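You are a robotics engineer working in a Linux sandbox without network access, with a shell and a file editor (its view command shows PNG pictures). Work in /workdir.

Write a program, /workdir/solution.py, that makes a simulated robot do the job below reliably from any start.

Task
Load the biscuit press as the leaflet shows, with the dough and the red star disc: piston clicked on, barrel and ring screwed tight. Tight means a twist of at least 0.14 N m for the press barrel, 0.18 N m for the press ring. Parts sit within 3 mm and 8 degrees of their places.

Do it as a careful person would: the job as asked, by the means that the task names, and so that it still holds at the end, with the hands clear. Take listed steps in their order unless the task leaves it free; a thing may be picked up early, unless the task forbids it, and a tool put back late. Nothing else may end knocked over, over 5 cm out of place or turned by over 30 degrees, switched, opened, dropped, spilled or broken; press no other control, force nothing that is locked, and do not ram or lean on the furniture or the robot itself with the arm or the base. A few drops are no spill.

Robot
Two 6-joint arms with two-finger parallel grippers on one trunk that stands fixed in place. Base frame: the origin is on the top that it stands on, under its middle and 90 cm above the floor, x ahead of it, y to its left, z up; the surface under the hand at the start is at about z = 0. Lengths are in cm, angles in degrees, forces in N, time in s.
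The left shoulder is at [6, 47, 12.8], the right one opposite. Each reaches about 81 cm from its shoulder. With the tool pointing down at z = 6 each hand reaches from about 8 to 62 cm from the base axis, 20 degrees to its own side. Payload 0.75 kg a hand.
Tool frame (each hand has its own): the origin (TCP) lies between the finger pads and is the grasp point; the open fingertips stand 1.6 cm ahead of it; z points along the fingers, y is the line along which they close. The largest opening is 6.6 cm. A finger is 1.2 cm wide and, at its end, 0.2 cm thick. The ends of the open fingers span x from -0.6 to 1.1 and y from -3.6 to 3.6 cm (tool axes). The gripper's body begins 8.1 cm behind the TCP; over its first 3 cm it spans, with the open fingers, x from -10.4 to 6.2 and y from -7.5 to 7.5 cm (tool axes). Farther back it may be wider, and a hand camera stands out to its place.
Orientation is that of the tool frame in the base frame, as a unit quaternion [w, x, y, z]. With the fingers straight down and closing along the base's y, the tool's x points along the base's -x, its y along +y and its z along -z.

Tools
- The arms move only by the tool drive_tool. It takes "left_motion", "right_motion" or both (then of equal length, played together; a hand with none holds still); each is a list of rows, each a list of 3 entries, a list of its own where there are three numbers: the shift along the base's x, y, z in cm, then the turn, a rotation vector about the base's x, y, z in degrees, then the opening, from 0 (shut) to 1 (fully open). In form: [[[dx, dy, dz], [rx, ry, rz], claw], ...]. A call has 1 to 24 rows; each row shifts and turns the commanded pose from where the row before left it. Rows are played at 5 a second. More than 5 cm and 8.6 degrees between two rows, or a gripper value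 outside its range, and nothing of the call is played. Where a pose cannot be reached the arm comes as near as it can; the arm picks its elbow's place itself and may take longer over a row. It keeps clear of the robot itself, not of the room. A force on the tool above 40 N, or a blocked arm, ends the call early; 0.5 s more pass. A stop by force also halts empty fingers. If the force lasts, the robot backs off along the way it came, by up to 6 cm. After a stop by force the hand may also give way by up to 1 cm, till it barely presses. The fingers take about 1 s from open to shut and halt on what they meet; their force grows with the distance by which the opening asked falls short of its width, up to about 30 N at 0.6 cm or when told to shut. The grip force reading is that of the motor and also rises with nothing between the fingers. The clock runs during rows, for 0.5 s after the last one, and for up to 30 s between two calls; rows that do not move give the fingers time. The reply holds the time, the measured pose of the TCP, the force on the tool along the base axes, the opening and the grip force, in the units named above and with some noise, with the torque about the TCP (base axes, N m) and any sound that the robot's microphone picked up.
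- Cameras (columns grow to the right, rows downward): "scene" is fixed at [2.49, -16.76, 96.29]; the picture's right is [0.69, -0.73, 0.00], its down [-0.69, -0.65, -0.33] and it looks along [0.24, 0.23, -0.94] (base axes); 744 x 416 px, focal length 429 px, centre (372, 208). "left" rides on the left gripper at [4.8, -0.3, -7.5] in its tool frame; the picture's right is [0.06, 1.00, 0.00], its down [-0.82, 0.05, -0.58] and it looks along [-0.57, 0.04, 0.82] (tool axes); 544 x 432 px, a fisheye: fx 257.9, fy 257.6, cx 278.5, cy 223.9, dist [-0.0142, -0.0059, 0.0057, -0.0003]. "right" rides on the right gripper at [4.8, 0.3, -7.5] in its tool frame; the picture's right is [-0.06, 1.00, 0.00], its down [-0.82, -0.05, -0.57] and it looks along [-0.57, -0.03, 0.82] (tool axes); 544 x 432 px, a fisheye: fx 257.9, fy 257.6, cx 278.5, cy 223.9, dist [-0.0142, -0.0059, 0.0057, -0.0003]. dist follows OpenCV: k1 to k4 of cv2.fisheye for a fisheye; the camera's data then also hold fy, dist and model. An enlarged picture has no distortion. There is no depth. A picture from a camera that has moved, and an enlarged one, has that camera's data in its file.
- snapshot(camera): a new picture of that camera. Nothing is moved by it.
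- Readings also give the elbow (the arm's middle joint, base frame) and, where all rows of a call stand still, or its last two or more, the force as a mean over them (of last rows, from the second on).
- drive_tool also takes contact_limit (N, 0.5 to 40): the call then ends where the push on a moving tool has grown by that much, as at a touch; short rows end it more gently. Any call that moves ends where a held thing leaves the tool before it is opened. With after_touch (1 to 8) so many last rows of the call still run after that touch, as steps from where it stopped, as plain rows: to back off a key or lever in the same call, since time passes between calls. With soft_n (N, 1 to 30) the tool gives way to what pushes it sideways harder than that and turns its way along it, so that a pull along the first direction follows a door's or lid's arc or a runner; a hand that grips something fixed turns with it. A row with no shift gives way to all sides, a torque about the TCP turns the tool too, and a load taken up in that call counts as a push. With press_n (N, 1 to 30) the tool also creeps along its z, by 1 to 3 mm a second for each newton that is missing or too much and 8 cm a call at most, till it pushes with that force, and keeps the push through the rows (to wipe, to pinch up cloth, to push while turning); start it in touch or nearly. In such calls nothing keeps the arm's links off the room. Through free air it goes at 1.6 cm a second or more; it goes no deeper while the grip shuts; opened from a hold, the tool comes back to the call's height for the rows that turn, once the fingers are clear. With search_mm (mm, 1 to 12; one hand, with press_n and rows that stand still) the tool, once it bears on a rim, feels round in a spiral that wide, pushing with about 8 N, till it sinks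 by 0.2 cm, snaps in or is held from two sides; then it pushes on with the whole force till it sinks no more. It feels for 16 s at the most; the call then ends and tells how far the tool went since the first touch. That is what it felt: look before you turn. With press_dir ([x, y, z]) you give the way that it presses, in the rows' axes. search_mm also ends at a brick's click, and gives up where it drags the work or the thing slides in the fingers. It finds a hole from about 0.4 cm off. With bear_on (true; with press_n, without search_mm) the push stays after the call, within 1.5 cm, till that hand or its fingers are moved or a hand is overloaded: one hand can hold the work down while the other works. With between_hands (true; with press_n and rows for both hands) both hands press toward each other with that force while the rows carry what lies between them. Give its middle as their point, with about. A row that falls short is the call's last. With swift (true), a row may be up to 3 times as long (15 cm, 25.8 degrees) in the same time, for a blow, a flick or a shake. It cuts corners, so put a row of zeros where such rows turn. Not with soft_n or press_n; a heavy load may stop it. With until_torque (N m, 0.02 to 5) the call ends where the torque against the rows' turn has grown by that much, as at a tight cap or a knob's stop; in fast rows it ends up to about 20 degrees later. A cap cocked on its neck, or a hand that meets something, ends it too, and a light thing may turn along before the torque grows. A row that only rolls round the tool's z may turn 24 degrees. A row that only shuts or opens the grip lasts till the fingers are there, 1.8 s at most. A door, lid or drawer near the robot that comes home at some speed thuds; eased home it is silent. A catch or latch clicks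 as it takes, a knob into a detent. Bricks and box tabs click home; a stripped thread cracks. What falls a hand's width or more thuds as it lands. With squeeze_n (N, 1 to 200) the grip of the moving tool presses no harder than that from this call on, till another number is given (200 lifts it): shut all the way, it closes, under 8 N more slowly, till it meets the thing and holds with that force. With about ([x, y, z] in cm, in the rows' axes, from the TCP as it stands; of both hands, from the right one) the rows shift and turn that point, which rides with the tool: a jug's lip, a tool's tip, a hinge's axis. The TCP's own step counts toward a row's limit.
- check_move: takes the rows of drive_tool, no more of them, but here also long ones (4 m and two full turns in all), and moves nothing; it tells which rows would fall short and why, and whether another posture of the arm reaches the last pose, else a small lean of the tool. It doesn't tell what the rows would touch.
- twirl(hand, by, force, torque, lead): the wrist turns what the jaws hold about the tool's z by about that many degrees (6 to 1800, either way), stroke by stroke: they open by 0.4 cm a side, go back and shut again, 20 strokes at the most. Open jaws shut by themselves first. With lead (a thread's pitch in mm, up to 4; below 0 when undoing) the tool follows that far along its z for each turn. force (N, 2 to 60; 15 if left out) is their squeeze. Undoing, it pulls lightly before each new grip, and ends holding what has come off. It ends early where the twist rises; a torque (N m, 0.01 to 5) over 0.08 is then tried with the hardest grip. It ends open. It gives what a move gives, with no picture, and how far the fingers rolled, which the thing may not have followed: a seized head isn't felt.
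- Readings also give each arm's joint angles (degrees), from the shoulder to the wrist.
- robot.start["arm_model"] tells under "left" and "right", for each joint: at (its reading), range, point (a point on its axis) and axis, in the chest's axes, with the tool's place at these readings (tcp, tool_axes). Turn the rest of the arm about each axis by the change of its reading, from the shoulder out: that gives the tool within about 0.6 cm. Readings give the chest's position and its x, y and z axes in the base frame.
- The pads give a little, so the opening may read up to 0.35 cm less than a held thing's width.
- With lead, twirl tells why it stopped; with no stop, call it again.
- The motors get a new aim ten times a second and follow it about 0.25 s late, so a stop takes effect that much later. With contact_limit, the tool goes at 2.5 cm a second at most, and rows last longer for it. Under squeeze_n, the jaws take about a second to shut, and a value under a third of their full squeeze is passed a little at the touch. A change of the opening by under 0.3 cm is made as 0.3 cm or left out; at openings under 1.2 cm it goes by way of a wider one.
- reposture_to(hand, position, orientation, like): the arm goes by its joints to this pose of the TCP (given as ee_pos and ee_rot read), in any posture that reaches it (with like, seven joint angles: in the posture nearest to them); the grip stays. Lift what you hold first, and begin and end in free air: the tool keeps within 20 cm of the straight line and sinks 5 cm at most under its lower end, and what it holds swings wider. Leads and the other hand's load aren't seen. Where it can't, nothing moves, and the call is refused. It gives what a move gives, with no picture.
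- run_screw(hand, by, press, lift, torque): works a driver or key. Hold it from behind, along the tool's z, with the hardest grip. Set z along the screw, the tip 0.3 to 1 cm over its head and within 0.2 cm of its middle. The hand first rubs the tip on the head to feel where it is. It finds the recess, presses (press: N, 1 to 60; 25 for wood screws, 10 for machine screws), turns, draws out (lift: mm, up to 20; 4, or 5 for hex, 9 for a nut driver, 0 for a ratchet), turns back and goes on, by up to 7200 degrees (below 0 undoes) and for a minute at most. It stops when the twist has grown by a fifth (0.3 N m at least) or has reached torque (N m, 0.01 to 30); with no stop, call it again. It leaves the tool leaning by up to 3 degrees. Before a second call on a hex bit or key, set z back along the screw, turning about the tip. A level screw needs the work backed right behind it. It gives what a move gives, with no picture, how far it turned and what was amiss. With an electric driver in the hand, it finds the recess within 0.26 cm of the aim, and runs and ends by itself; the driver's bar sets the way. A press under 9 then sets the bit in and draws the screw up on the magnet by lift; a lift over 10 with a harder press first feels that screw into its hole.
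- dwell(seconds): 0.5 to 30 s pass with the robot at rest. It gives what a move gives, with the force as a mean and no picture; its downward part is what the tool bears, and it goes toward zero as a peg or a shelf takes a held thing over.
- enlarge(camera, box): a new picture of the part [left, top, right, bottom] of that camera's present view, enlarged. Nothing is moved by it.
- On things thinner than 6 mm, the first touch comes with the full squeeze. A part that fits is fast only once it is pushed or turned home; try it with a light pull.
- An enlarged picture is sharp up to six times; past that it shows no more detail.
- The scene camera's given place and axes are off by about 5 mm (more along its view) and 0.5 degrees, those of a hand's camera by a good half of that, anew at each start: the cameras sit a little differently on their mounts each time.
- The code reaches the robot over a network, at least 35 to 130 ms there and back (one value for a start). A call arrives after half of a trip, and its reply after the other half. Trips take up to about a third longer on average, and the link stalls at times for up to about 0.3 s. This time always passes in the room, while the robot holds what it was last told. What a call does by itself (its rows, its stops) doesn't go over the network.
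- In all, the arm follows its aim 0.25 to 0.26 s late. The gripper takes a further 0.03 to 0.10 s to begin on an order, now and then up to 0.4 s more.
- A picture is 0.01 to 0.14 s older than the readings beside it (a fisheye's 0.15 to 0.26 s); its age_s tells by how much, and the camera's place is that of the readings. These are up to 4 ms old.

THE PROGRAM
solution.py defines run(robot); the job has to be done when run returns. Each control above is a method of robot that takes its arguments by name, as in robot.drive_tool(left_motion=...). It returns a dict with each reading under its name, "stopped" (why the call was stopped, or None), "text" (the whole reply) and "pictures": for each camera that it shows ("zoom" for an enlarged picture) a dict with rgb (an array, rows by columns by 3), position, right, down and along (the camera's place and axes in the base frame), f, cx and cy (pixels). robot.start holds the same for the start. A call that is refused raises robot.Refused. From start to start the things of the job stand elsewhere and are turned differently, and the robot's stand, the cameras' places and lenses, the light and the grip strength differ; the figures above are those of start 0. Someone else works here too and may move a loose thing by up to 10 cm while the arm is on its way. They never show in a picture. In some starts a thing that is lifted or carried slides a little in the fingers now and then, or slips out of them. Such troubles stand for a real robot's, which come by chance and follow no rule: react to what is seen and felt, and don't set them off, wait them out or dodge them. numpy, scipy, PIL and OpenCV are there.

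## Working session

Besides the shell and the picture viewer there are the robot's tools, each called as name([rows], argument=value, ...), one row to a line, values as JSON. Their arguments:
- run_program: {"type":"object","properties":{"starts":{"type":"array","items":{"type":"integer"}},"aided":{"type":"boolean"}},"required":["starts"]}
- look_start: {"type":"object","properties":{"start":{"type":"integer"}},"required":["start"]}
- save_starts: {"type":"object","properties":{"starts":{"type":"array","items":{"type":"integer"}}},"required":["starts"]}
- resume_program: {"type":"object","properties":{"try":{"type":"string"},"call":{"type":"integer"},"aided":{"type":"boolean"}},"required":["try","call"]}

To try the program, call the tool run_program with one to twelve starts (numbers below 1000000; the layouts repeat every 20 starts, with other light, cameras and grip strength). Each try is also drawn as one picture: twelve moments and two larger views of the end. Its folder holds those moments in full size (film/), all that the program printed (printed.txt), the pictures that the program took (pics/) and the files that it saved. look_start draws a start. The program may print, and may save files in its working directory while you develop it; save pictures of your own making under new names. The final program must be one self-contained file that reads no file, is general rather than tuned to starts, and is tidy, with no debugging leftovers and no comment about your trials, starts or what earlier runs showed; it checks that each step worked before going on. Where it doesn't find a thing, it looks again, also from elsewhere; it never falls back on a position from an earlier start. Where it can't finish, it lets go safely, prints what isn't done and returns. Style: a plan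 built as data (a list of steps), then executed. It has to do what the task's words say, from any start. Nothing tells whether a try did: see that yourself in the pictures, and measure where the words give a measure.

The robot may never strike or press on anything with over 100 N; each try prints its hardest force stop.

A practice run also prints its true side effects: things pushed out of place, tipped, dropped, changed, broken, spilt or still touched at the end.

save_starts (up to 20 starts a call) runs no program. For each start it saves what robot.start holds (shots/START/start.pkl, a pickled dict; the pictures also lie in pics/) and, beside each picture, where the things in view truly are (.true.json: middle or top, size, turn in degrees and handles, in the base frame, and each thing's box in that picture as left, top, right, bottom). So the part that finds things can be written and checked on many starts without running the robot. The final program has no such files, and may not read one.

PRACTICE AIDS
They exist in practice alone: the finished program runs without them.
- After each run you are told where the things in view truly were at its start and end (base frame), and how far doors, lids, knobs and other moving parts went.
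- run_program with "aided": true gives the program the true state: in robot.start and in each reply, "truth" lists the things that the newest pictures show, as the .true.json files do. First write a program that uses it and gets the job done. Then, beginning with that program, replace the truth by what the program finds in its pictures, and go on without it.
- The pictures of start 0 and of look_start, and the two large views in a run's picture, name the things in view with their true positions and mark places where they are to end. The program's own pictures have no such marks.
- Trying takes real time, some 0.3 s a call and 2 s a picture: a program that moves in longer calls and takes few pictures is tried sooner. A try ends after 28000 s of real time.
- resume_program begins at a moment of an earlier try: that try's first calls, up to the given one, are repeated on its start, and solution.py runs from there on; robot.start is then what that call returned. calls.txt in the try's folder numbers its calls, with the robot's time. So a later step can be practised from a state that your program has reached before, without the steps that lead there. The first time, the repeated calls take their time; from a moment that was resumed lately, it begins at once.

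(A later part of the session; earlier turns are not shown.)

run_program(starts=[40,41,42,44,45,46,47,49], aided=true)

```text
start 40: the program ran to its end; ended at 511 s after 428 calls; force stops 0; side effects: none; picture: runs/023_start40/film.png
truly, at the start (base frame, cm): biscuit press head middle [22.4, -5.9, 4.4], turned -99.0 degrees; dough roll middle [32.5, -17.3, 4.3], turned -34.0 degrees; star disc middle [26.0, -18.2, 1.9], turned -90.0 degrees; press piston middle [24.5, 14.5, 1.3], turned 100.0 degrees; press barrel middle [36.1, 19.9, 6.4], turned -89.0 degrees; press ring middle [27.5, 23.1, 1.3], turned -107.0 degrees; press parts tray middle [31.1, 19.8, 0.6], turned -89.0 degrees; flower disc middle [26.0, -27.8, 1.9], turned -90.0 degrees; press disc tray middle [31.0, -23.0, 0.7], turned -90.0 degrees; bar disc middle [36.0, -27.8, 1.9], turned -90.0 degrees; biscuit press leaflet middle [59.2, 11.5, 13.3], turned -88.0 degrees
truly, at the end (base frame, cm): biscuit press head middle [22.9, -5.9, 4.4], turned -113.0 degrees; dough roll middle [38.7, -17.1, 2.9], turned -82.0 degrees; star disc middle [26.0, -18.2, 1.9], turned -90.0 degrees; press barrel middle [23.0, -5.8, 12.0], turned 44.0 degrees; press ring middle [27.5, 23.1, 1.3], turned -107.0 degrees; press parts tray middle [31.1, 19.8, 0.6], turned -89.0 degrees; flower disc middle [26.0, -27.8, 1.9], turned -90.0 degrees; press disc tray middle [31.0, -23.0, 0.7], turned -90.0 degrees; bar disc middle [36.0, -27.8, 1.9], turned -90.0 degrees; biscuit press leaflet middle [59.2, 11.5, 13.3], turned -88.0 degrees
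   find head: err 0.3 barrel: err 0.5 dough: err 0.5 disc: err 0.4 ring: err 0.4 piston: err 0.3
   TEXT 124 ['heard: snap']
   tighten barrel free 0.05 n 6 N 17.2 T 0.08 0.23 0.28 0.34 0.30
TROUBLE put_on dough stopped in row 6 (right hand): the held thing left the tool; the commanded pose is now the call 372
   find dough: NOT FOUND at [38.7, -17.1, 2.9] tilt 81
TROUBLE put_on dough the dough is not to be seen call 425

start 41: the program ran to its end; ended at 1058 s after 825 calls; force stops 0; side effects: none; picture: runs/023_start41/film.png
truly, at the start (base frame, cm): biscuit press head middle [13.9, -2.2, 4.4], turned -75.0 degrees; dough roll middle [22.3, -18.2, 4.3], turned 18.0 degrees; star disc middle [16.0, -18.2, 1.9], turned -90.0 degrees; press piston middle [20.2, 16.2, 1.3], turned 17.0 degrees; press barrel middle [28.1, 21.6, 6.4], turned -102.0 degrees; press ring middle [17.7, 25.0, 1.3], turned -170.0 degrees; bar disc middle [26.0, -27.8, 1.9], turned -90.0 degrees; press disc tray middle [21.0, -23.0, 0.7], turned -90.0 degrees; biscuit press leaflet middle [50.2, 8.4, 13.3], turned -92.0 degrees; flower disc middle [16.0, -27.8, 1.9], turned -90.0 degrees; press parts tray middle [23.2, 22.6, 0.6], turned -102.0 degrees; chopping board middle [55.0, -37.0, 0.7], turned 90.0 degrees
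truly, at the end (base frame, cm): biscuit press head middle [13.1, -3.3, 4.4], turned -33.0 degrees; dough roll middle [13.2, -3.2, 13.2], turned -10.0 degrees; star disc middle [13.1, -3.3, 17.9], turned -100.0 degrees; press piston middle [13.1, -3.3, 8.4], turned 4.0 degrees; press barrel middle [13.1, -3.3, 12.0], turned 88.0 degrees; press ring middle [13.1, -3.3, 17.8], turned -22.0 degrees; bar disc middle [26.0, -27.8, 1.9], turned -90.0 degrees; flower disc middle [16.0, -27.8, 1.9], turned -90.0 degrees; press parts tray middle [23.2, 22.6, 0.6], turned -102.0 degrees; press disc tray middle [21.0, -23.0, 0.7], turned -90.0 degrees; chopping board middle [55.0, -37.0, 0.7], turned 90.0 degrees; biscuit press leaflet middle [50.2, 8.4, 13.3], turned -92.0 degrees
   find head: err 0.8 barrel: err 0.4 dough: err 0.4 disc: err 0.5 ring: err 0.2 piston: err 0.3
   TEXT 87 ['heard: snap']
TROUBLE screw barrel the head is not where it was call 285
   find head: err 0.4 at [13.9, -2.8, 4.4] tilt 0
TROUBLE screw barrel the head is not where it was call 376
   find head: err 0.3 at [13.6, -3.0, 4.4] tilt 0
   tighten barrel free 0.03 n 7 N 16.0 T -0.03 0.00 0.23 0.33 0.34
TROUBLE screw ring the ring is not held as it should be call 672
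TROUBLE screw ring the head is not where it was call 732
   find head: err 0.4 at [13.1, -3.1, 4.4] tilt 0
   tighten ring free 0.05 n 5 N 5.9 T 0.02 -0.05 0.29 0.46 0.54
DONE 1058.1 825

start 42: the program ran to its end; ended at 768 s after 662 calls; force stops 0; side effects: none; picture: runs/023_start42/film.png
truly, at the start (base frame, cm): biscuit press head middle [18.0, -4.9, 4.4], turned 51.0 degrees; dough roll middle [24.3, -25.7, 4.3], turned -4.0 degrees; star disc middle [16.0, -23.2, 1.9], turned -90.0 degrees; press piston middle [20.2, 11.9, 1.3], turned 11.0 degrees; press barrel middle [27.3, 17.2, 6.4], turned -70.0 degrees; press ring middle [16.4, 18.1, 1.3], turned -70.0 degrees; biscuit press leaflet middle [50.3, 5.9, 13.3], turned -80.0 degrees; press parts tray middle [22.6, 15.5, 0.6], turned -70.0 degrees; bar disc middle [26.0, -32.8, 1.9], turned -90.0 degrees; press disc tray middle [21.0, -28.0, 0.7], turned -90.0 degrees; flower disc middle [16.0, -32.8, 1.9], turned -90.0 degrees
truly, at the end (base frame, cm): biscuit press head middle [18.1, -5.5, 4.4], turned -23.0 degrees; dough roll middle [18.0, -5.6, 13.2], turned 4.0 degrees; star disc middle [18.1, -5.5, 17.9], turned -95.0 degrees; press piston middle [18.1, -5.5, 8.4], turned -105.0 degrees; press barrel middle [18.1, -5.5, 12.0], turned 15.0 degrees; press ring middle [18.1, -5.5, 17.8], turned 70.0 degrees; bar disc middle [26.0, -32.8, 1.9], turned -90.0 degrees; flower disc middle [16.0, -32.8, 1.9], turned -90.0 degrees; press disc tray middle [21.0, -28.0, 0.7], turned -90.0 degrees; press parts tray middle [22.6, 15.5, 0.6], turned -70.0 degrees; chopping board middle [55.0, -42.0, 0.7], turned 90.0 degrees; biscuit press leaflet middle [50.3, 5.9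, 13.3], turned -80.0 degrees
truly, parts that move: label drawer slides from 0 (shut) to 240 (open) mm: 0 at the start, 0 to 0 on the way, 0 at the end; scoop drawer slides from 0 (shut) to 240 (open) mm: 0 at the start, 0 to 0 on the way, 0 at the end
   find head: err 0.3 barrel: err 0.5 dough: err 0.4 disc: err 0.2 ring: err 0.6 piston: err 0.4
   TEXT 103 ['heard: snap']
   tighten barrel free 0.05 n 7 N 14.5 T -0.09 0.28 0.31 0.31 0.35
   tighten ring free 0.05 n 3 N 9.6 T 0.29 0.44 0.54
DONE 767.7 662

start 44: the program ran to its end; ended at 802 s after 681 calls; force stops 0; side effects: none; picture: runs/023_start44/film.png
truly, at the start (base frame, cm): biscuit press head middle [22.7, -3.4, 4.4], turned -21.0 degrees; dough roll middle [23.9, -17.6, 4.3], turned 177.0 degrees; star disc middle [16.0, -18.2, 1.9], turned -90.0 degrees; press piston middle [12.6, 16.3, 1.3], turned -125.0 degrees; press barrel middle [25.6, 19.2, 6.4], turned -99.0 degrees; press ring middle [18.8, 26.4, 1.3], turned 0.0 degrees; biscuit press leaflet middle [45.1, 11.0, 13.3], turned -93.0 degrees; press parts tray middle [20.7, 20.0, 0.6], turned -99.0 degrees; bar disc middle [26.0, -27.8, 1.9], turned -90.0 degrees; press disc tray middle [21.0, -23.0, 0.7], turned -90.0 degrees; flower disc middle [16.0, -27.8, 1.9], turned -90.0 degrees; chopping board middle [55.0, -37.0, 0.7], turned 90.0 degrees
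truly, at the end (base frame, cm): biscuit press head middle [22.2, -2.4, 4.4], turned -106.0 degrees; dough roll middle [22.2, -2.5, 13.2], turned 128.0 degrees; star disc middle [22.2, -2.3, 17.9], turned -147.0 degrees; press piston middle [22.2, -2.4, 8.4], turned 157.0 degrees; press barrel middle [22.2, -2.4, 12.0], turned -22.0 degrees; press ring middle [22.2, -2.4, 17.8], turned 85.0 degrees; bar disc middle [26.0, -27.8, 1.9], turned -90.0 degrees; flower disc middle [16.0, -27.8, 1.9], turned -90.0 degrees; press disc tray middle [21.0, -23.0, 0.7], turned -90.0 degrees; press parts tray middle [20.6, 20.0, 0.6], turned -99.0 degrees; biscuit press leaflet middle [45.1, 11.0, 13.3], turned -93.0 degrees; chopping board middle [55.0, -37.0, 0.7], turned 90.0 degrees
   find head: err 0.5 barrel: err 1.5 dough: err 0.6 disc: err 0.6 ring: err 1.3 piston: err 1.6
   TEXT 94 ['heard: snap']
   tighten barrel free 0.06 n 11 N 20.4 T 0.13 0.30 0.30 0.30 0.35
   tighten ring free 0.05 n 3 N 7.0 T 0.36 0.48 0.65
TROUBLE hold_and_tighten ring it found no way there; nothing moved call 624
   tighten ring free 0.05 n 3 N 7.3 T 0.25 0.61 0.66
DONE 801.8 681

start 45: the program ran to its end; ended at 799 s after 729 calls; force stops 0; side effects: none; picture: runs/023_start45/film.png
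truly, at the start (base frame, cm): biscuit press head middle [18.0, 0.9, 4.4], turned 111.0 degrees; dough roll middle [27.9, -14.6, 4.3], turned -112.0 degrees; star disc middle [21.0, -13.2, 1.9], turned -90.0 degrees; press piston middle [20.4, 18.4, 1.3], turned -34.0 degrees; press barrel middle [31.8, 26.2, 6.4], turned -86.0 degrees; press ring middle [21.5, 30.0, 1.3], turned -86.0 degrees; press parts tray middle [26.8, 25.9, 0.6], turned -86.0 degrees; bar disc middle [31.0, -22.8, 1.9], turned -90.0 degrees; press disc tray middle [26.0, -18.0, 0.7], turned -90.0 degrees; biscuit press leaflet middle [57.3, 11.7, 13.3], turned -91.0 degrees; flower disc middle [21.0, -22.8, 1.9], turned -90.0 degrees; chopping board middle [60.0, -32.0, 0.7], turned 90.0 degrees
truly, at the end (base frame, cm): biscuit press head middle [19.1, 1.0, 4.4], turned 31.0 degrees; dough roll middle [18.8, 1.0, 13.2], turned -105.0 degrees; star disc middle [19.0, 1.0, 17.9], turned -94.0 degrees; press piston middle [19.0, 1.0, 8.4], turned -126.0 degrees; press barrel middle [19.0, 1.0, 12.0], turned -19.0 degrees; press ring middle [19.0, 1.0, 17.8], turned 48.0 degrees; flower disc middle [21.0, -22.8, 1.9], turned -90.0 degrees; bar disc middle [31.0, -22.8, 1.9], turned -90.0 degrees; press parts tray middle [27.1, 26.1, 0.6], turned -86.0 degrees; press disc tray middle [26.0, -18.0, 0.7], turned -90.0 degrees; chopping board middle [60.0, -32.0, 0.7], turned 90.0 degrees; biscuit press leaflet middle [57.3, 11.7, 13.3], turned -91.0 degrees
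truly, parts that move: label drawer slides from 0 (shut) to 240 (open) mm: 0 at the start, 0 to 0 on the way, 0 at the end
   find head: err 0.8 barrel: err 1.3 dough: err 0.5 disc: err 0.5 ring: err 1.2 piston: err 0.5
   TEXT 107 ['heard: snap']
   tighten barrel free 0.03 n 6 N 16.7 T 0.04 0.01 0.26 0.30 0.31
TROUBLE put_on disc the disc does not sit right call 446
   tighten ring free 0.04 n 4 N 7.6 T 0.24 0.35 0.39 0.53
DONE 799.1 729

start 46: the program ran to its end; ended at 774 s after 671 calls; force stops 0; side effects: none; picture: runs/023_start46/film.png
truly, at the start (base frame, cm): biscuit press head middle [19.7, -4.3, 4.4], turned 17.0 degrees; dough roll middle [31.4, -27.6, 4.3], turned -89.0 degrees; star disc middle [21.1, -22.1, 1.9], turned -103.0 degrees; press piston middle [20.6, 12.3, 1.3], turned -17.0 degrees; press barrel middle [31.0, 14.0, 6.4], turned -90.0 degrees; press ring middle [22.0, 20.3, 1.3], turned 143.0 degrees; biscuit press leaflet middle [53.7, 8.6, 13.3], turned -91.0 degrees; bar disc middle [28.7, -33.6, 1.9], turned -103.0 degrees; press parts tray middle [26.0, 14.0, 0.6], turned -90.0 degrees; press disc tray middle [24.9, -27.8, 0.7], turned -103.0 degrees; flower disc middle [19.0, -31.4, 1.9], turned -103.0 degrees; chopping board middle [60.0, -42.0, 0.7], turned 90.0 degrees
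truly, at the end (base frame, cm): biscuit press head middle [18.0, -4.7, 4.4], turned -62.0 degrees; dough roll middle [17.9, -4.6, 13.2], turned -77.0 degrees; star disc middle [17.9, -4.6, 17.9], turned -113.0 degrees; press piston middle [18.0, -4.7, 8.4], turned -107.0 degrees; press barrel middle [18.0, -4.7, 12.0], turned -9.0 degrees; press ring middle [18.0, -4.7, 17.8], turned -68.0 degrees; bar disc middle [28.7, -33.6, 1.9], turned -103.0 degrees; flower disc middle [19.0, -31.4, 1.9], turned -103.0 degrees; press disc tray middle [24.9, -27.8, 0.7], turned -103.0 degrees; press parts tray middle [25.9, 14.3, 0.6], turned -90.0 degrees; biscuit press leaflet middle [53.7, 8.6, 13.3], turned -91.0 degrees; chopping board middle [60.0, -42.0, 0.7], turned 90.0 degrees
   find head: err 0.1 barrel: err 0.7 dough: err 0.1 disc: err 0.2 ring: err 0.3 piston: err 0.4
   TEXT 107 ['heard: snap']
   tighten barrel free 0.06 n 14 N 13.3 T 0.33 0.24 0.26 0.39 0.33
   tighten ring free 0.04 n 8 N 7.2 T 0.09 0.19 0.31 0.40 0.46
DONE 774.1 671

start 47: the program ran to its end; ended at 745 s after 662 calls; force stops 0; side effects: none; picture: runs/023_start47/film.png
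truly, at the start (base frame, cm): biscuit press head middle [23.2, 2.7, 4.4], turned 46.0 degrees; dough roll middle [27.9, -13.0, 4.3], turned 121.0 degrees; star disc middle [21.1, -12.9, 1.9], turned -97.0 degrees; press piston middle [25.9, 19.5, 1.3], turned -10.0 degrees; press barrel middle [32.5, 25.7, 6.4], turned -87.0 degrees; press ring middle [22.3, 29.7, 1.3], turned -87.0 degrees; press parts tray middle [27.5, 25.4, 0.6], turned -87.0 degrees; bar disc middle [29.9, -23.6, 1.9], turned -97.0 degrees; press disc tray middle [25.5, -18.2, 0.7], turned -97.0 degrees; biscuit press leaflet middle [51.9, 14.5, 13.3], turned -85.0 degrees; flower disc middle [20.0, -22.4, 1.9], turned -97.0 degrees; chopping board middle [60.0, -32.0, 0.7], turned 90.0 degrees
truly, at the end (base frame, cm): biscuit press head middle [23.0, 2.6, 4.4], turned -38.0 degrees; dough roll middle [22.8, 2.8, 13.2], turned 119.0 degrees; star disc middle [22.9, 2.7, 17.9], turned -110.0 degrees; press piston middle [22.9, 2.6, 8.4], turned -154.0 degrees; press barrel middle [22.9, 2.6, 12.0], turned -26.0 degrees; press ring middle [22.9, 2.6, 17.8], turned 49.0 degrees; bar disc middle [29.9, -23.6, 1.9], turned -97.0 degrees; flower disc middle [20.0, -22.4, 1.9], turned -97.0 degrees; press parts tray middle [27.5, 25.4, 0.6], turned -87.0 degrees; press disc tray middle [25.5, -18.3, 0.7], turned -97.0 degrees; biscuit press leaflet middle [51.9, 14.5, 13.3], turned -85.0 degrees; chopping board middle [60.0, -32.0, 0.7], turned 90.0 degrees
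   find head: err 1.0 barrel: err 0.8 dough: err 1.4 disc: err 0.6 piston: err 0.8
   TEXT 104 ['heard: snap']
   tighten barrel free 0.05 n 8 N 16.6 T 0.24 0.24 0.27 0.34 0.32
   tighten ring free 0.05 n 6 N 9.3 T 0.01 0.29 0.43 0.36 0.40
DONE 745.0 662

start 49: the program ran to its end; ended at 575 s after 520 calls; force stops 0; side effects: none; picture: runs/023_start49/film.png
truly, at the start (base frame, cm): biscuit press head middle [27.3, 1.3, 4.4], turned 129.0 degrees; dough roll middle [29.7, -15.2, 4.3], turned -167.0 degrees; star disc middle [20.8, -14.2, 1.9], turned -81.0 degrees; press piston middle [21.0, 19.5, 1.3], turned -90.0 degrees; press barrel middle [31.0, 24.0, 6.4], turned -90.0 degrees; press ring middle [21.0, 28.5, 1.3], turned -90.0 degrees; bar disc middle [32.3, -22.1, 1.9], turned -81.0 degrees; biscuit press leaflet middle [51.3, 16.3, 13.3], turned -95.0 degrees; press disc tray middle [26.5, -18.2, 0.7], turned -81.0 degrees; flower disc middle [22.4, -23.7, 1.9], turned -81.0 degrees; press parts tray middle [26.0, 24.0, 0.6], turned -90.0 degrees; chopping board middle [60.0, -32.0, 0.7], turned 90.0 degrees
truly, at the end (base frame, cm): biscuit press head middle [28.1, 1.0, 4.4], turned -88.0 degrees; dough roll middle [28.2, 1.1, 13.2], turned -157.0 degrees; star disc middle [28.0, 1.1, 17.9], turned -79.0 degrees; press piston middle [28.1, 1.1, 8.4], turned 38.0 degrees; press barrel middle [28.1, 1.1, 12.0], turned -150.0 degrees; press ring middle [28.1, 1.1, 18.6], turned -103.0 degrees; flower disc middle [22.4, -23.7, 1.9], turned -81.0 degrees; press disc tray middle [26.5, -18.2, 0.7], turned -81.0 degrees; bar disc middle [32.3, -22.1, 1.9], turned -81.0 degrees; biscuit press leaflet middle [51.3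, 16.3, 13.3], turned -95.0 degrees; press parts tray middle [26.0, 24.0, 0.6], turned -90.0 degrees; chopping board middle [60.0, -32.0, 0.7], turned 90.0 degrees
   find head: err 0.8 barrel: err 0.5 dough: err 0.8 disc: err 0.8 ring: err 0.3 piston: err 0.4
   TEXT 95 ['heard: snap']
   tighten barrel free 0.04 n 11 N 18.0 T 0.07 0.10 0.30 0.30 0.31
TROUBLE screw ring the press is out of reach call 516
TROUBLE screw ring the press is out of reach call 517
TROUBLE screw ring the press is out of reach call 518
TROUBLE screw ring the press is out of reach call 519
GAVE UP
```

```bash
cd /workdir && ls && wc -l src/*.py exp/*.py && cat build.sh
```

```text
__pycache__
build.sh
dev
exp
last.sh
layouts.txt
mont.py
old
pics
runs
seg.sh
shots
solution.py
src
start0
  256 src/a_geometry.py
  136 src/b_vision.py
   65 src/b_zdetect.py
  288 src/c_arm.py
  538 src/e_job.py
  121 exp/cell0.py
  100 exp/dbg.py
   26 exp/e1.py
   17 exp/e2.py
   26 exp/e3.py
   17 exp/e4.py
   35 exp/e5.py
   31 exp/e6.py
   13 exp/e7.py
   22 exp/r1.py
   34 exp/t1.py
   30 exp/t2.py
   29 exp/t3.py
   26 exp/t4.py
 1810 total
#!/bin/bash
cd /workdir; cat src/[a-e]_*.py "$@" > solution.py; python3 -m py_compile solution.py
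```

```bash
cd /workdir && cat src/a_geometry.py src/b_vision.py
```

```text
from collections import namedtuple

import cv2
import numpy as np
from scipy.ndimage import gaussian_filter1d, maximum_filter
from scipy.spatial.transform import Rotation

# Lengths are in cm, angles in degrees, forces in N and twists in N m.

UP = np.array([0.0, 0.0, 1.0])
TOOL_DOWN = np.diag([-1.0, 1.0, -1.0])


class Trouble(Exception):
    """A step did not come out as it should."""


# ---------------------------------------------------------------- geometry

def unit(v):
    return v / np.maximum(np.linalg.norm(v, axis=-1, keepdims=True), 1e-12)


def length(v):
    return float(np.linalg.norm(v))


def turn(vector):
    return cv2.Rodrigues(np.radians(vector))[0]


def turn_vector(matrix):
    return Rotation.from_matrix(matrix).as_rotvec(degrees=True)


def swing(a, b):
    """The shortest turn that takes direction a to direction b, as a vector."""
    normal = np.cross(a, b)
    return unit(normal) * np.degrees(np.arctan2(length(normal), a @ b))


def wrap(angle):
    return (angle + 180.0) % 360.0 - 180.0


def heading(v):
    return float(np.degrees(np.arctan2(v[1], v[0])))


def circle(radius, z, count):
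    a = np.arange(count) * 2 * np.pi / count
    return np.c_[radius * np.cos(a), radius * np.sin(a), np.full(count, z)]


class Pose:
    """A position p and a rotation matrix R."""

    def __init__(self, p, R=None):
        self.p = np.array(p, float)
        self.R = np.eye(3) if R is None else R

    @property
    def axis(self):
        return self.R[:, 2]

    def __mul__(self, other):
        return Pose(self.p + self.R @ other.p, self.R @ other.R)

    def inverse(self):
        return Pose(-self.R.T @ self.p, self.R.T)

    def outward(self, points):
        return self.p + points @ self.R.T

    def inward(self, points):
        return (points - self.p) @ self.R

    def at(self, height):
        return self.p + height * self.axis

    def shifted(self, shift):
        return Pose(self.p + shift, self.R)

    def raised(self, height):
        return Pose(self.p + height * UP, self.R)

    def turned(self, vector, pivot):
        R = turn(vector)
        return Pose(pivot + R @ (self.p - pivot), R @ self.R)

    def twist_to(self, other):
        return np.r_[other.p - self.p, turn_vector(other.R @ self.R.T)]


def tilt_of(pose):
    return length(swing(pose.axis, UP))


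def hand_rotation(yaw, lean=0.0):
    """Fingers down, turned by yaw; lean tips the hand's body towards its camera's side."""
    return turn(yaw * UP) @ TOOL_DOWN @ turn([0.0, -lean, 0.0])


# ------------------------------------------------------------------ shapes

class Round:
    """A turned part, with z along its axis from its foot.

    solids: (inner radius, outer radius, z from, z to); rings: sharp edges (radius, z);
    walls: cylinders (radius, z from, z to) whose silhouettes show.
    """

    def __init__(self, solids, rings, walls):
        self.solids, self.rings, self.walls = solids, rings, walls
        self.height = max(s[3] for s in solids)
        self.radius = max(s[1] for s in solids)
        self.middle = float(np.mean([z for _, z in rings]))
        self.corners = np.vstack([circle(r, z, 12) for r, z in rings])

    def under(self, other, z):
        """This part with another one set on it at height z."""
        return Round(self.solids + [(a, b, lo + z, hi + z) for a, b, lo, hi in other.solids],
                     self.rings + [(r, h + z) for r, h in other.rings],
                     self.walls + [(r, lo + z, hi + z) for r, lo, hi in other.walls])

    def top(self, depth):
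        """The same part, with only the edges down to that depth."""
        z = self.height - depth
        return Round(self.solids, [(r, h) for r, h in self.rings if h > z],
                     [(r, max(lo, z), hi) for r, lo, hi in self.walls if hi > z])

    def distance(self, points):
        """How near the points (in the part's frame) come to it."""
        r, z = np.hypot(points[:, 0], points[:, 1]), points[:, 2]
        return min(np.maximum(r - outer, np.maximum(lo - z, z - hi)).min() for _, outer, lo, hi in self.solids)

    def outline(self, eye, spacing):
        """Points on the edges that may show from eye, and the edges' directions there."""
        distance, bearing = np.hypot(eye[0], eye[1]), np.arctan2(eye[1], eye[0])
        points, tangents = [], []
        for r, z in self.rings:
            n = int(np.clip(2 * np.pi * r / spacing, 10, 140))
            a = bearing + (np.arange(n) + 0.5) * 2 * np.pi / n
            points.append(np.c_[r * np.cos(a), r * np.sin(a), np.full(n, z)])
            tangents.append(np.c_[-np.sin(a), np.cos(a), np.zeros(n)])
        for r, lo, hi in self.walls:
            if distance > 1.05 * r:
                n = int(np.clip((hi - lo) * distance / length(eye - lo * UP) / spacing, 1, 60))
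                z = lo + (np.arange(n) + 0.5) * (hi - lo) / n
                for a in bearing + np.array([1, -1]) * np.arccos(r / distance):
                    points.append(np.c_[np.full(n, r * np.cos(a)), np.full(n, r * np.sin(a)), z])
                    tangents.append(np.tile(UP, (n, 1)))
        points, tangents = np.vstack(points), np.vstack(tangents)
        shown = ~self.hides(points, eye)
        return points[shown], tangents[shown]

    def hides(self, points, eye, margin=-0.012):
        """Which points the part hides from eye (all in the part's frame)."""
        d = eye - points
        dz = np.where(np.abs(d[:, 2]) < 1e-6, 1e-6, d[:, 2])
        a = (d[:, :2] ** 2).sum(1) + 1e-12
        b = (points[:, :2] * d[:, :2]).sum(1)
        c = (points[:, :2] ** 2).sum(1)
        hidden = np.zeros(len(points), bool)
        for inner, outer, z0, z1 in self.solids:
            t0, t1 = (z0 - margin - points[:, 2]) / dz, (z1 + margin - points[:, 2]) / dz
            lo, hi = np.maximum(np.minimum(t0, t1), 0), np.minimum(np.maximum(t0, t1), 1)
            nearest, first, last = (a * t * t + 2 * b * t + c for t in (np.clip(-b / a, lo, hi), lo, hi))
            through = np.maximum(first, last) > ((inner - margin) ** 2 if inner else -1)
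            hidden |= (lo < hi) & (nearest < (outer + margin) ** 2) & through
        return hidden


class Squashed:
    """A soft part as it is in a grip: narrower along its y, and a little longer."""

    def __init__(self, shape, share):
        self.shape, self.scale = shape, np.array([1.0, share, 1.015])
        self.middle, self.corners = shape.middle, shape.corners

    def outline(self, eye, spacing):
        points, tangents = self.shape.outline(eye / self.scale, spacing)
        return points * self.scale, unit(tangents * self.scale)

    def hides(self, points, eye, margin):
        return self.shape.hides(points / self.scale, eye / self.scale, margin)


class Fingers:
    """The two wedge-shaped fingers at an opening, in the tool frame."""

    TIP, NEAR, FAR, THICK = 1.59, 0.83, -0.17, 0.16
    NEAR_SLOPE, FAR_SLOPE, OUTER_SLOPE, INNER_SLOPE = 0.19, 0.36, 0.46, 0.10
    middle = TIP

    def __init__(self, opening):
        self.half = opening / 2 - 0.01
        self.corners = np.array([[x, side * (self.half + y), z] for side in (1, -1)
                                 for x, y, z in ((self.NEAR, 0, self.TIP), (1.4, 1.2, -1.4), (-1.2, 0.3, -1.4))])

    def outline(self, eye, spacing):
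        points, tangents = [], []
        for side in (1, -1):
            edges = [((self.NEAR, self.half + self.THICK), (self.NEAR_SLOPE, self.OUTER_SLOPE, -1), 3.0),
                     ((self.FAR, self.half), (-self.FAR_SLOPE, self.INNER_SLOPE, -1), 3.0),
                     ((self.FAR, self.half), (1, 0, 0), self.NEAR - self.FAR - 0.1)]
            for corner, way, span in edges:
                mirror = np.array([1, side, 1])
                s = np.arange(0.1, span, spacing)[:, None]
                points.append((np.r_[corner, self.TIP] + s * np.array(way)) * mirror)
                tangents.append(np.tile(unit(np.array(way) * mirror), (len(s), 1)))
        return np.vstack(points), np.vstack(tangents)

    def hides(self, points, eye, margin=0.05):
        hidden = np.zeros(len(points), bool)
        for side in (1, -1):
            normals = np.array([[0, 0, 1], [0, 0, -1], [1, 0, self.NEAR_SLOPE], [-1, 0, self.FAR_SLOPE],
                                [0, side, self.OUTER_SLOPE], [0, -side, -self.INNER_SLOPE]])
            limits = np.array([0, self.TIP + 6.5, self.NEAR, -self.FAR, self.half + self.THICK, -self.half])
            room = limits + margin - (points - self.TIP * UP) @ normals.T
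            rate = (eye - points) @ normals.T
            t = room / np.where(np.abs(rate) < 1e-9, 1e-9, rate)
            hidden |= np.where(rate < 0, t, 0).max(1).clip(0) < np.where(rate >= 0, t, 1).min(1).clip(None, 1)
        return hidden


def hand_points():
    """Points that fill the open hand, in the tool frame."""
    boxes = [(-2.5, 2.5, 7.5, -9.3, -6.5), (2.5, 6.3, 1.5, -9.3, -6.3), (-11, -3, 2.5, -13, -8.1), (-4, 4, 4, -22, -9)]
    boxes += [(-0.6 - 0.36 * d, 1.1 + 0.2 * d, 3.5 + 0.46 * d, 1.6 - d, 1.6 - d) for d in range(8)]
    spans = [[np.linspace(a, b, int((b - a) / 1.6 + 1.99)) for a, b in ((x0, x1), (-y, y), (z0, z1))]
             for x0, x1, y, z0, z1 in boxes]
    return np.vstack([np.stack(np.meshgrid(*span), -1).reshape(-1, 3) for span in spans])


HAND = hand_points()
MAST = Round([(0, 5.0, 0, 4), (0, 2.5, 0, 90)], [(2.5, 90)], [])
SHAPES = {
    "head": Round([(0, 4.3, 0, 1.4), (0, 0.9, 1.4, 3.7), (0, 2.7, 3.7, 5.9), (0, 2.6, 5.8, 6.0),
                   (0, 2.14, 5.9, 7.05), (0, 1.99, 7.0, 7.2), (0, 0.8, 7.1, 7.38), (0, 0.4, 7.3, 8.6),
                   (0, 0.3, 8.5, 8.7)],
                  [(2.7, 3.7), (2.7, 5.9), (2.6, 6.01), (2.14, 7.05), (1.985, 7.21), (0.8, 7.39),
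                   (0.4, 8.6), (0.3, 8.7)],
                  [(2.695, 3.7, 5.9), (2.14, 6.1, 7.05), (0.4, 7.4, 8.6)]),
    "piston": Round([(0, 2.1, 0, 1.65), (0, 1.95, 1.6, 1.8)],
                    [(2.1, 0.01), (2.1, 1.65), (1.95, 1.8)], [(2.1, 0, 1.65)]),
    "barrel": Round([(2.2, 2.5, 0, 11.9), (2.26, 2.5, 11.8, 12)],
                    [(2.5, 0), (2.5, 2.0), (2.5, 3.4), (2.5, 12), (2.2, 11.9), (2.26, 12)], [(2.5, 0, 12)]),
    "dough": Round([(0, 2.0, 0.3, 7.5), (0, 1.7, 0, 7.8)],
                   [(2.0, 0.3), (2.0, 7.5), (1.7, 7.8)], [(2.0, 0.3, 7.5)]),
    "disc": Round([(0, 2.48, 0.6, 1.0), (0, 2.1, 0, 0.7)], [(2.48, 1.0), (2.48, 0.6)], [(2.48, 0.6, 1.0)]),
    "ring": Round([(2.55, 2.9, 0, 1.8), (1.8, 2.9, 1.4, 1.8)],
                  [(2.9, 0.02), (2.9, 1.8), (1.805, 1.8), (1.805, 1.4)], [(2.9, 0, 1.8)]),
}


# ------------------------------------------------------------------ vision

class Camera:
    """A lens (pinhole or fisheye) at a pose."""

    def __init__(self, picture, pose=None):
        u, _, v = np.linalg.svd(np.column_stack([picture["right"], picture["down"], picture["along"]]))
        self.pose = pose or Pose(picture["position"], u @ v)
        self.f = np.array([picture["f"], picture.get("fy", picture["f"])])
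        self.centre = np.array([picture["cx"], picture["cy"]]) - 0.5
        self.dist = picture["dist"] if picture.get("model") == "fisheye" else None
        self.rgb = picture["rgb"]
        self.size = np.array(self.rgb.shape[1::-1])
        self.tones = np.sqrt(self.rgb * np.float32(255))

    def pixels(self, points):
        q = self.pose.inward(points)
        if self.dist is None:
            return q[..., :2] / np.maximum(q[..., 2:], 1e-3) * self.f + self.centre
        r = np.maximum(np.hypot(q[..., 0], q[..., 1]), 1e-9)
        angle = np.arctan2(r, q[..., 2])
        bent = angle * np.polyval(np.r_[self.dist[::-1], 1.0], angle ** 2)
        return q[..., :2] * (bent / r)[..., None] * self.f + self.centre

    def inside(self, pixels, border=3):
        ok = ((pixels > border) & (pixels < self.size - 1 - border)).all(-1)
        if self.dist is not None:
            ok &= np.linalg.norm(pixels - self.centre, axis=-1) < 1.03 * self.f[0]
        return ok

    def sample(self, image, pixels):
        x, y = (np.float32(pixels[..., k]) for k in (0, 1))
        return cv2.remap(image, x, y, cv2.INTER_LINEAR, borderMode=cv2.BORDER_REPLICATE)


Fit = namedtuple("Fit", "pose match seen covariance")


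def shown_edges(camera, shape, pose, blockers, gap):
    """Edge points of a shape that show in the picture, their pixels and the edge normals there."""
    eye = camera.pose.p
    spacing = gap * length(pose.at(shape.middle) - eye) / camera.f[0]
    points, tangents = shape.outline(pose.inward(eye), spacing)
    points, tangents = pose.outward(points), tangents @ pose.R.T
    shown = camera.inside(camera.pixels(points))
    for other, place in blockers:
        shown &= ~other.hides(place.inward(points), place.inward(eye), 0.04)
    pixels = camera.pixels(points[shown])
    along = unit(camera.pixels(points[shown] + 1e-3 * tangents[shown]) - pixels)
    return points[shown], pixels, along[:, ::-1] * [1, -1], float(shown.mean())


def edge_peaks(camera, pixels, normals, reach):
    """The colour steps across each edge point: their offsets in pixels and their weights."""
    s = np.arange(-reach - 3, reach + 3.01, 0.5)
    along = normals[:, ::-1] * [-1, 1]
    profile = sum(camera.sample(camera.tones, (pixels + k * along)[:, None] + s[:, None] * normals[:, None])
                  for k in (-1.5, 0, 1.5)) / 3
    slope = 2 * np.linalg.norm(gaussian_filter1d(profile, 1.6, axis=1, order=1), axis=2)
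    before, here, after = slope[:, :-2], slope[:, 1:-1], slope[:, 2:]
    strength = np.where((here > before) & (here >= after) & (np.abs(s[1:-1]) < reach), here, 0)
    offset = s[1:-1] + 0.25 * (before - after) / np.minimum(before - 2 * here + after, -1e-6)
    best = np.argsort(-strength, axis=1)[:, :6]
    strength = np.take_along_axis(strength, best, 1)
    return np.where(strength > 0, np.take_along_axis(offset, best, 1), 0), strength ** 2 / (strength ** 2 + 25)


def fit_edges(camera, shape, guess, spread, blockers=(), widths=(8, 5, 3, 1.5, 1, 1)):
    """Moves a shape from its guessed pose till its edges lie on the picture's.

    spread: how far it may be off in its three shifts and three turns.
    """
    stiffness = np.diag(np.asarray(spread, float) ** -2)
    pose, total = guess, np.zeros(6)
    for width in widths:
        points, pixels, normals, seen = shown_edges(camera, shape, pose, blockers, max(5, width))
        if len(points) < 12:
            return Fit(guess, 0.0, 0.0, np.linalg.inv(stiffness))
        pivot = pose.at(shape.middle)
        moves = list(np.eye(3)) + [np.radians(np.cross(e, points - pivot)) for e in np.eye(3)]
        rates = np.stack([((camera.pixels(points + 1e-3 * m) - pixels) * normals).sum(1) * 1e3 for m in moves], 1)
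        offsets, weights = edge_peaks(camera, pixels, normals, int(2.5 * width + 2))
        step = np.zeros(6)
        for _ in range(8):
            errors = offsets - (rates @ step)[:, None]
            votes = weights * np.exp(-0.5 * (errors / width) ** 2)
            support = votes.sum(1)
            trust = support / (support + 0.3) / (2 * width) ** 2
            information = rates.T @ (rates * trust[:, None]) + stiffness
            pull = rates.T @ (trust * (votes * errors).sum(1) / (support + 1e-9))
            step += np.linalg.solve(information, pull - stiffness @ (total + step))
        total += step
        pose = pose.turned(step[3:], pivot).shifted(step[:3])
    return Fit(pose, float(votes.max(1).mean()), seen, np.linalg.inv(information))


def edge_tensor(tones):
    gy, gx = np.gradient(cv2.GaussianBlur(tones, (0, 0), 0.8), axis=(0, 1))
    return np.stack([(gx * gx).sum(2), (gx * gy).sum(2), (gy * gy).sum(2)], -1)


def edge_agreement(tensor, normals):
    """Near 1 where the picture has a clear edge across these normals, near 0 elsewhere."""
    nx, ny = normals[..., 0], normals[..., 1]
    across = tensor[..., 0] * nx * nx + 2 * tensor[..., 1] * nx * ny + tensor[..., 2] * ny * ny
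    return (across / (tensor[..., 0] + tensor[..., 2] + 16)) ** 2


def likely_shifts(camera, shape, guess, blockers, reach, count):
    """Shifts across the view, within reach, at which the shape's edges meet many of the picture's."""
    scale = length(guess.at(shape.middle) - camera.pose.p) / camera.f[0]
    coarse = max(1.0, 0.1 / scale)
    _, pixels, normals, _ = shown_edges(camera, shape, guess, blockers, 2 * coarse)
    if len(pixels) < 12:
        return [np.zeros(3)]
    tensor = edge_tensor(cv2.resize(camera.tones, None, fx=1 / coarse, fy=1 / coarse, interpolation=cv2.INTER_AREA))
    n = int(reach / scale / coarse) + 1
    tensor = np.pad(tensor, ((n + 1, n + 1), (n + 1, n + 1), (0, 0)))
    score = sum(edge_agreement(tensor[v:v + 2 * n + 1, u:u + 2 * n + 1], normal)
                for (u, v), normal in zip(np.round((pixels + 0.5) / coarse + 0.5).astype(int), normals))
    score = cv2.GaussianBlur(score, (0, 0), 0.8)
    rows, columns = np.nonzero(score == maximum_filter(score, 5))
    order = np.argsort(-score[rows, columns])[:count]
    anchor = guess.at(shape.middle)
    rates = np.stack([(camera.pixels(anchor + 1e-3 * e) - camera.pixels(anchor)) * 1e3 for e in np.eye(3)], 1)
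    return [np.linalg.pinv(rates) @ (np.array([columns[k] - n, rows[k] - n]) * coarse) for k in order]


def find_shape(camera, shape, guess, reach, spread, blockers=()):
    """The best fit of a shape within reach of a guessed pose."""
    starts = [np.zeros(3)] + likely_shifts(camera, shape, guess, blockers, reach, 2)
    fits = [fit_edges(camera, shape, guess.shifted(s), spread, blockers, widths)
            for s in starts for widths in ((12, 8, 5, 3, 1.5, 1, 1), (4, 3, 2, 1, 1))]
    return max(fits, key=lambda f: f.match * min(1.0, 0.7 + f.seen))
```

```bash
cd /workdir && cat src/b_zdetect.py
```

```text
# Colours by their lowest and highest brightness, green and blue; all against the table's grey and the last two
# against red.
COLOURS = {
    "red": ([0.6, 0.0, 0.0], [9.0, 0.62, 0.62]),
    "tan": ([0.6, 0.75, 0.48], [9.0, 1.02, 0.89]),
    "pale": ([0.85, 0.88, 0.88], [9.0, 1.2, 1.35]),
    "dark": ([0.0, 0.0, 0.0], [0.82, 9.0, 9.0]),
}
# Where each part shows its colours: (colour, radius, z).
PAINTS = {
    "head": [("dark", 3.6, 1.4), ("pale", 1.4, 7.2)],
    "piston": [("pale", 0.3, 1.8), ("pale", 1.4, 1.8)],
    "barrel": [("dark", 1.2, 12.0), ("pale", 2.38, 12.0)],
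    "dough": [("tan", 1.0, 7.8), ("tan", 2.0, 6.0)],
    "disc": [("red", 2.0, 1.0)],
    "ring": [("dark", 2.35, 1.8)],
}


class Survey:
    """A wide picture of the table, made ready for seeking parts in it."""

    AREA = np.array([[x, y, 0.0] for x in range(6, 50, 4) for y in range(-44, 45, 4)])
    STEPS = np.array([[x, y, 0.0] for x in np.arange(-2, 2, 0.2) for y in np.arange(-2, 2, 0.2)])

    def __init__(self, camera, blockers):
        self.camera, self.blockers = camera, blockers
        rgb = np.float32(camera.rgb)
        pixels = camera.pixels(self.AREA)
        table = camera.sample(rgb, pixels[camera.inside(pixels)][None])[0]
        level = table.max(1)
        rgb /= np.median(table[(np.ptp(table, axis=1) < 0.3 * level) & (level > 0.4 * np.percentile(level, 80))], 0)
        features = np.dstack([rgb.max(2), rgb[..., 1:] / (rgb[..., :1] + 1e-3)])
        self.colours = {name: np.float32(((features >= low) & (features <= high)).all(2))
                        for name, (low, high) in COLOURS.items()}
        self.tensor = edge_tensor(camera.tones)

    def painted(self, shape, paints, pose, shifts):
        """How well the part's colours show, at each of these shifts from a pose."""
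        score = np.ones(len(shifts))
        for colour, radius, z in paints:
            points = circle(radius, z, 16)
            points = pose.outward(points[~shape.hides(points, pose.inward(self.camera.pose.p))])
            if len(points):
                pixels = self.camera.pixels(points + shifts[:, None])
                score *= np.minimum(1.0, 0.1 + 1.3 * self.camera.sample(self.colours[colour], pixels).mean(1))
        return score

    def candidates(self, shape, paints, floor):
        """Poses at which the picture may show a part upright, with their scores, the likeliest first."""
        top, peaks = shape.top(5.1), []
        for middle in self.AREA + floor * UP:
            points, _, normals, seen = shown_edges(self.camera, top, Pose(middle), self.blockers, 4)
            if seen > 0.5:
                pixels = self.camera.pixels(points + self.STEPS[:, None])
                score = edge_agreement(self.camera.sample(self.tensor, pixels), normals).mean(1)
                score *= self.painted(shape, paints, Pose(middle), self.STEPS)
                peaks.append((score.max(), Pose(middle + self.STEPS[score.argmax()])))
        found = []
        for _, guess in sorted(peaks, key=lambda peak: -peak[0])[:5]:
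            fit = fit_edges(self.camera, shape, guess, [0.5, 0.5, 0.3, 3, 3, 1], self.blockers, (3, 2, 1, 1))
            found.append((fit.match * self.painted(shape, paints, fit.pose, np.zeros((1, 3)))[0], fit.pose))
        return sorted(found, key=lambda candidate: -candidate[0])
```

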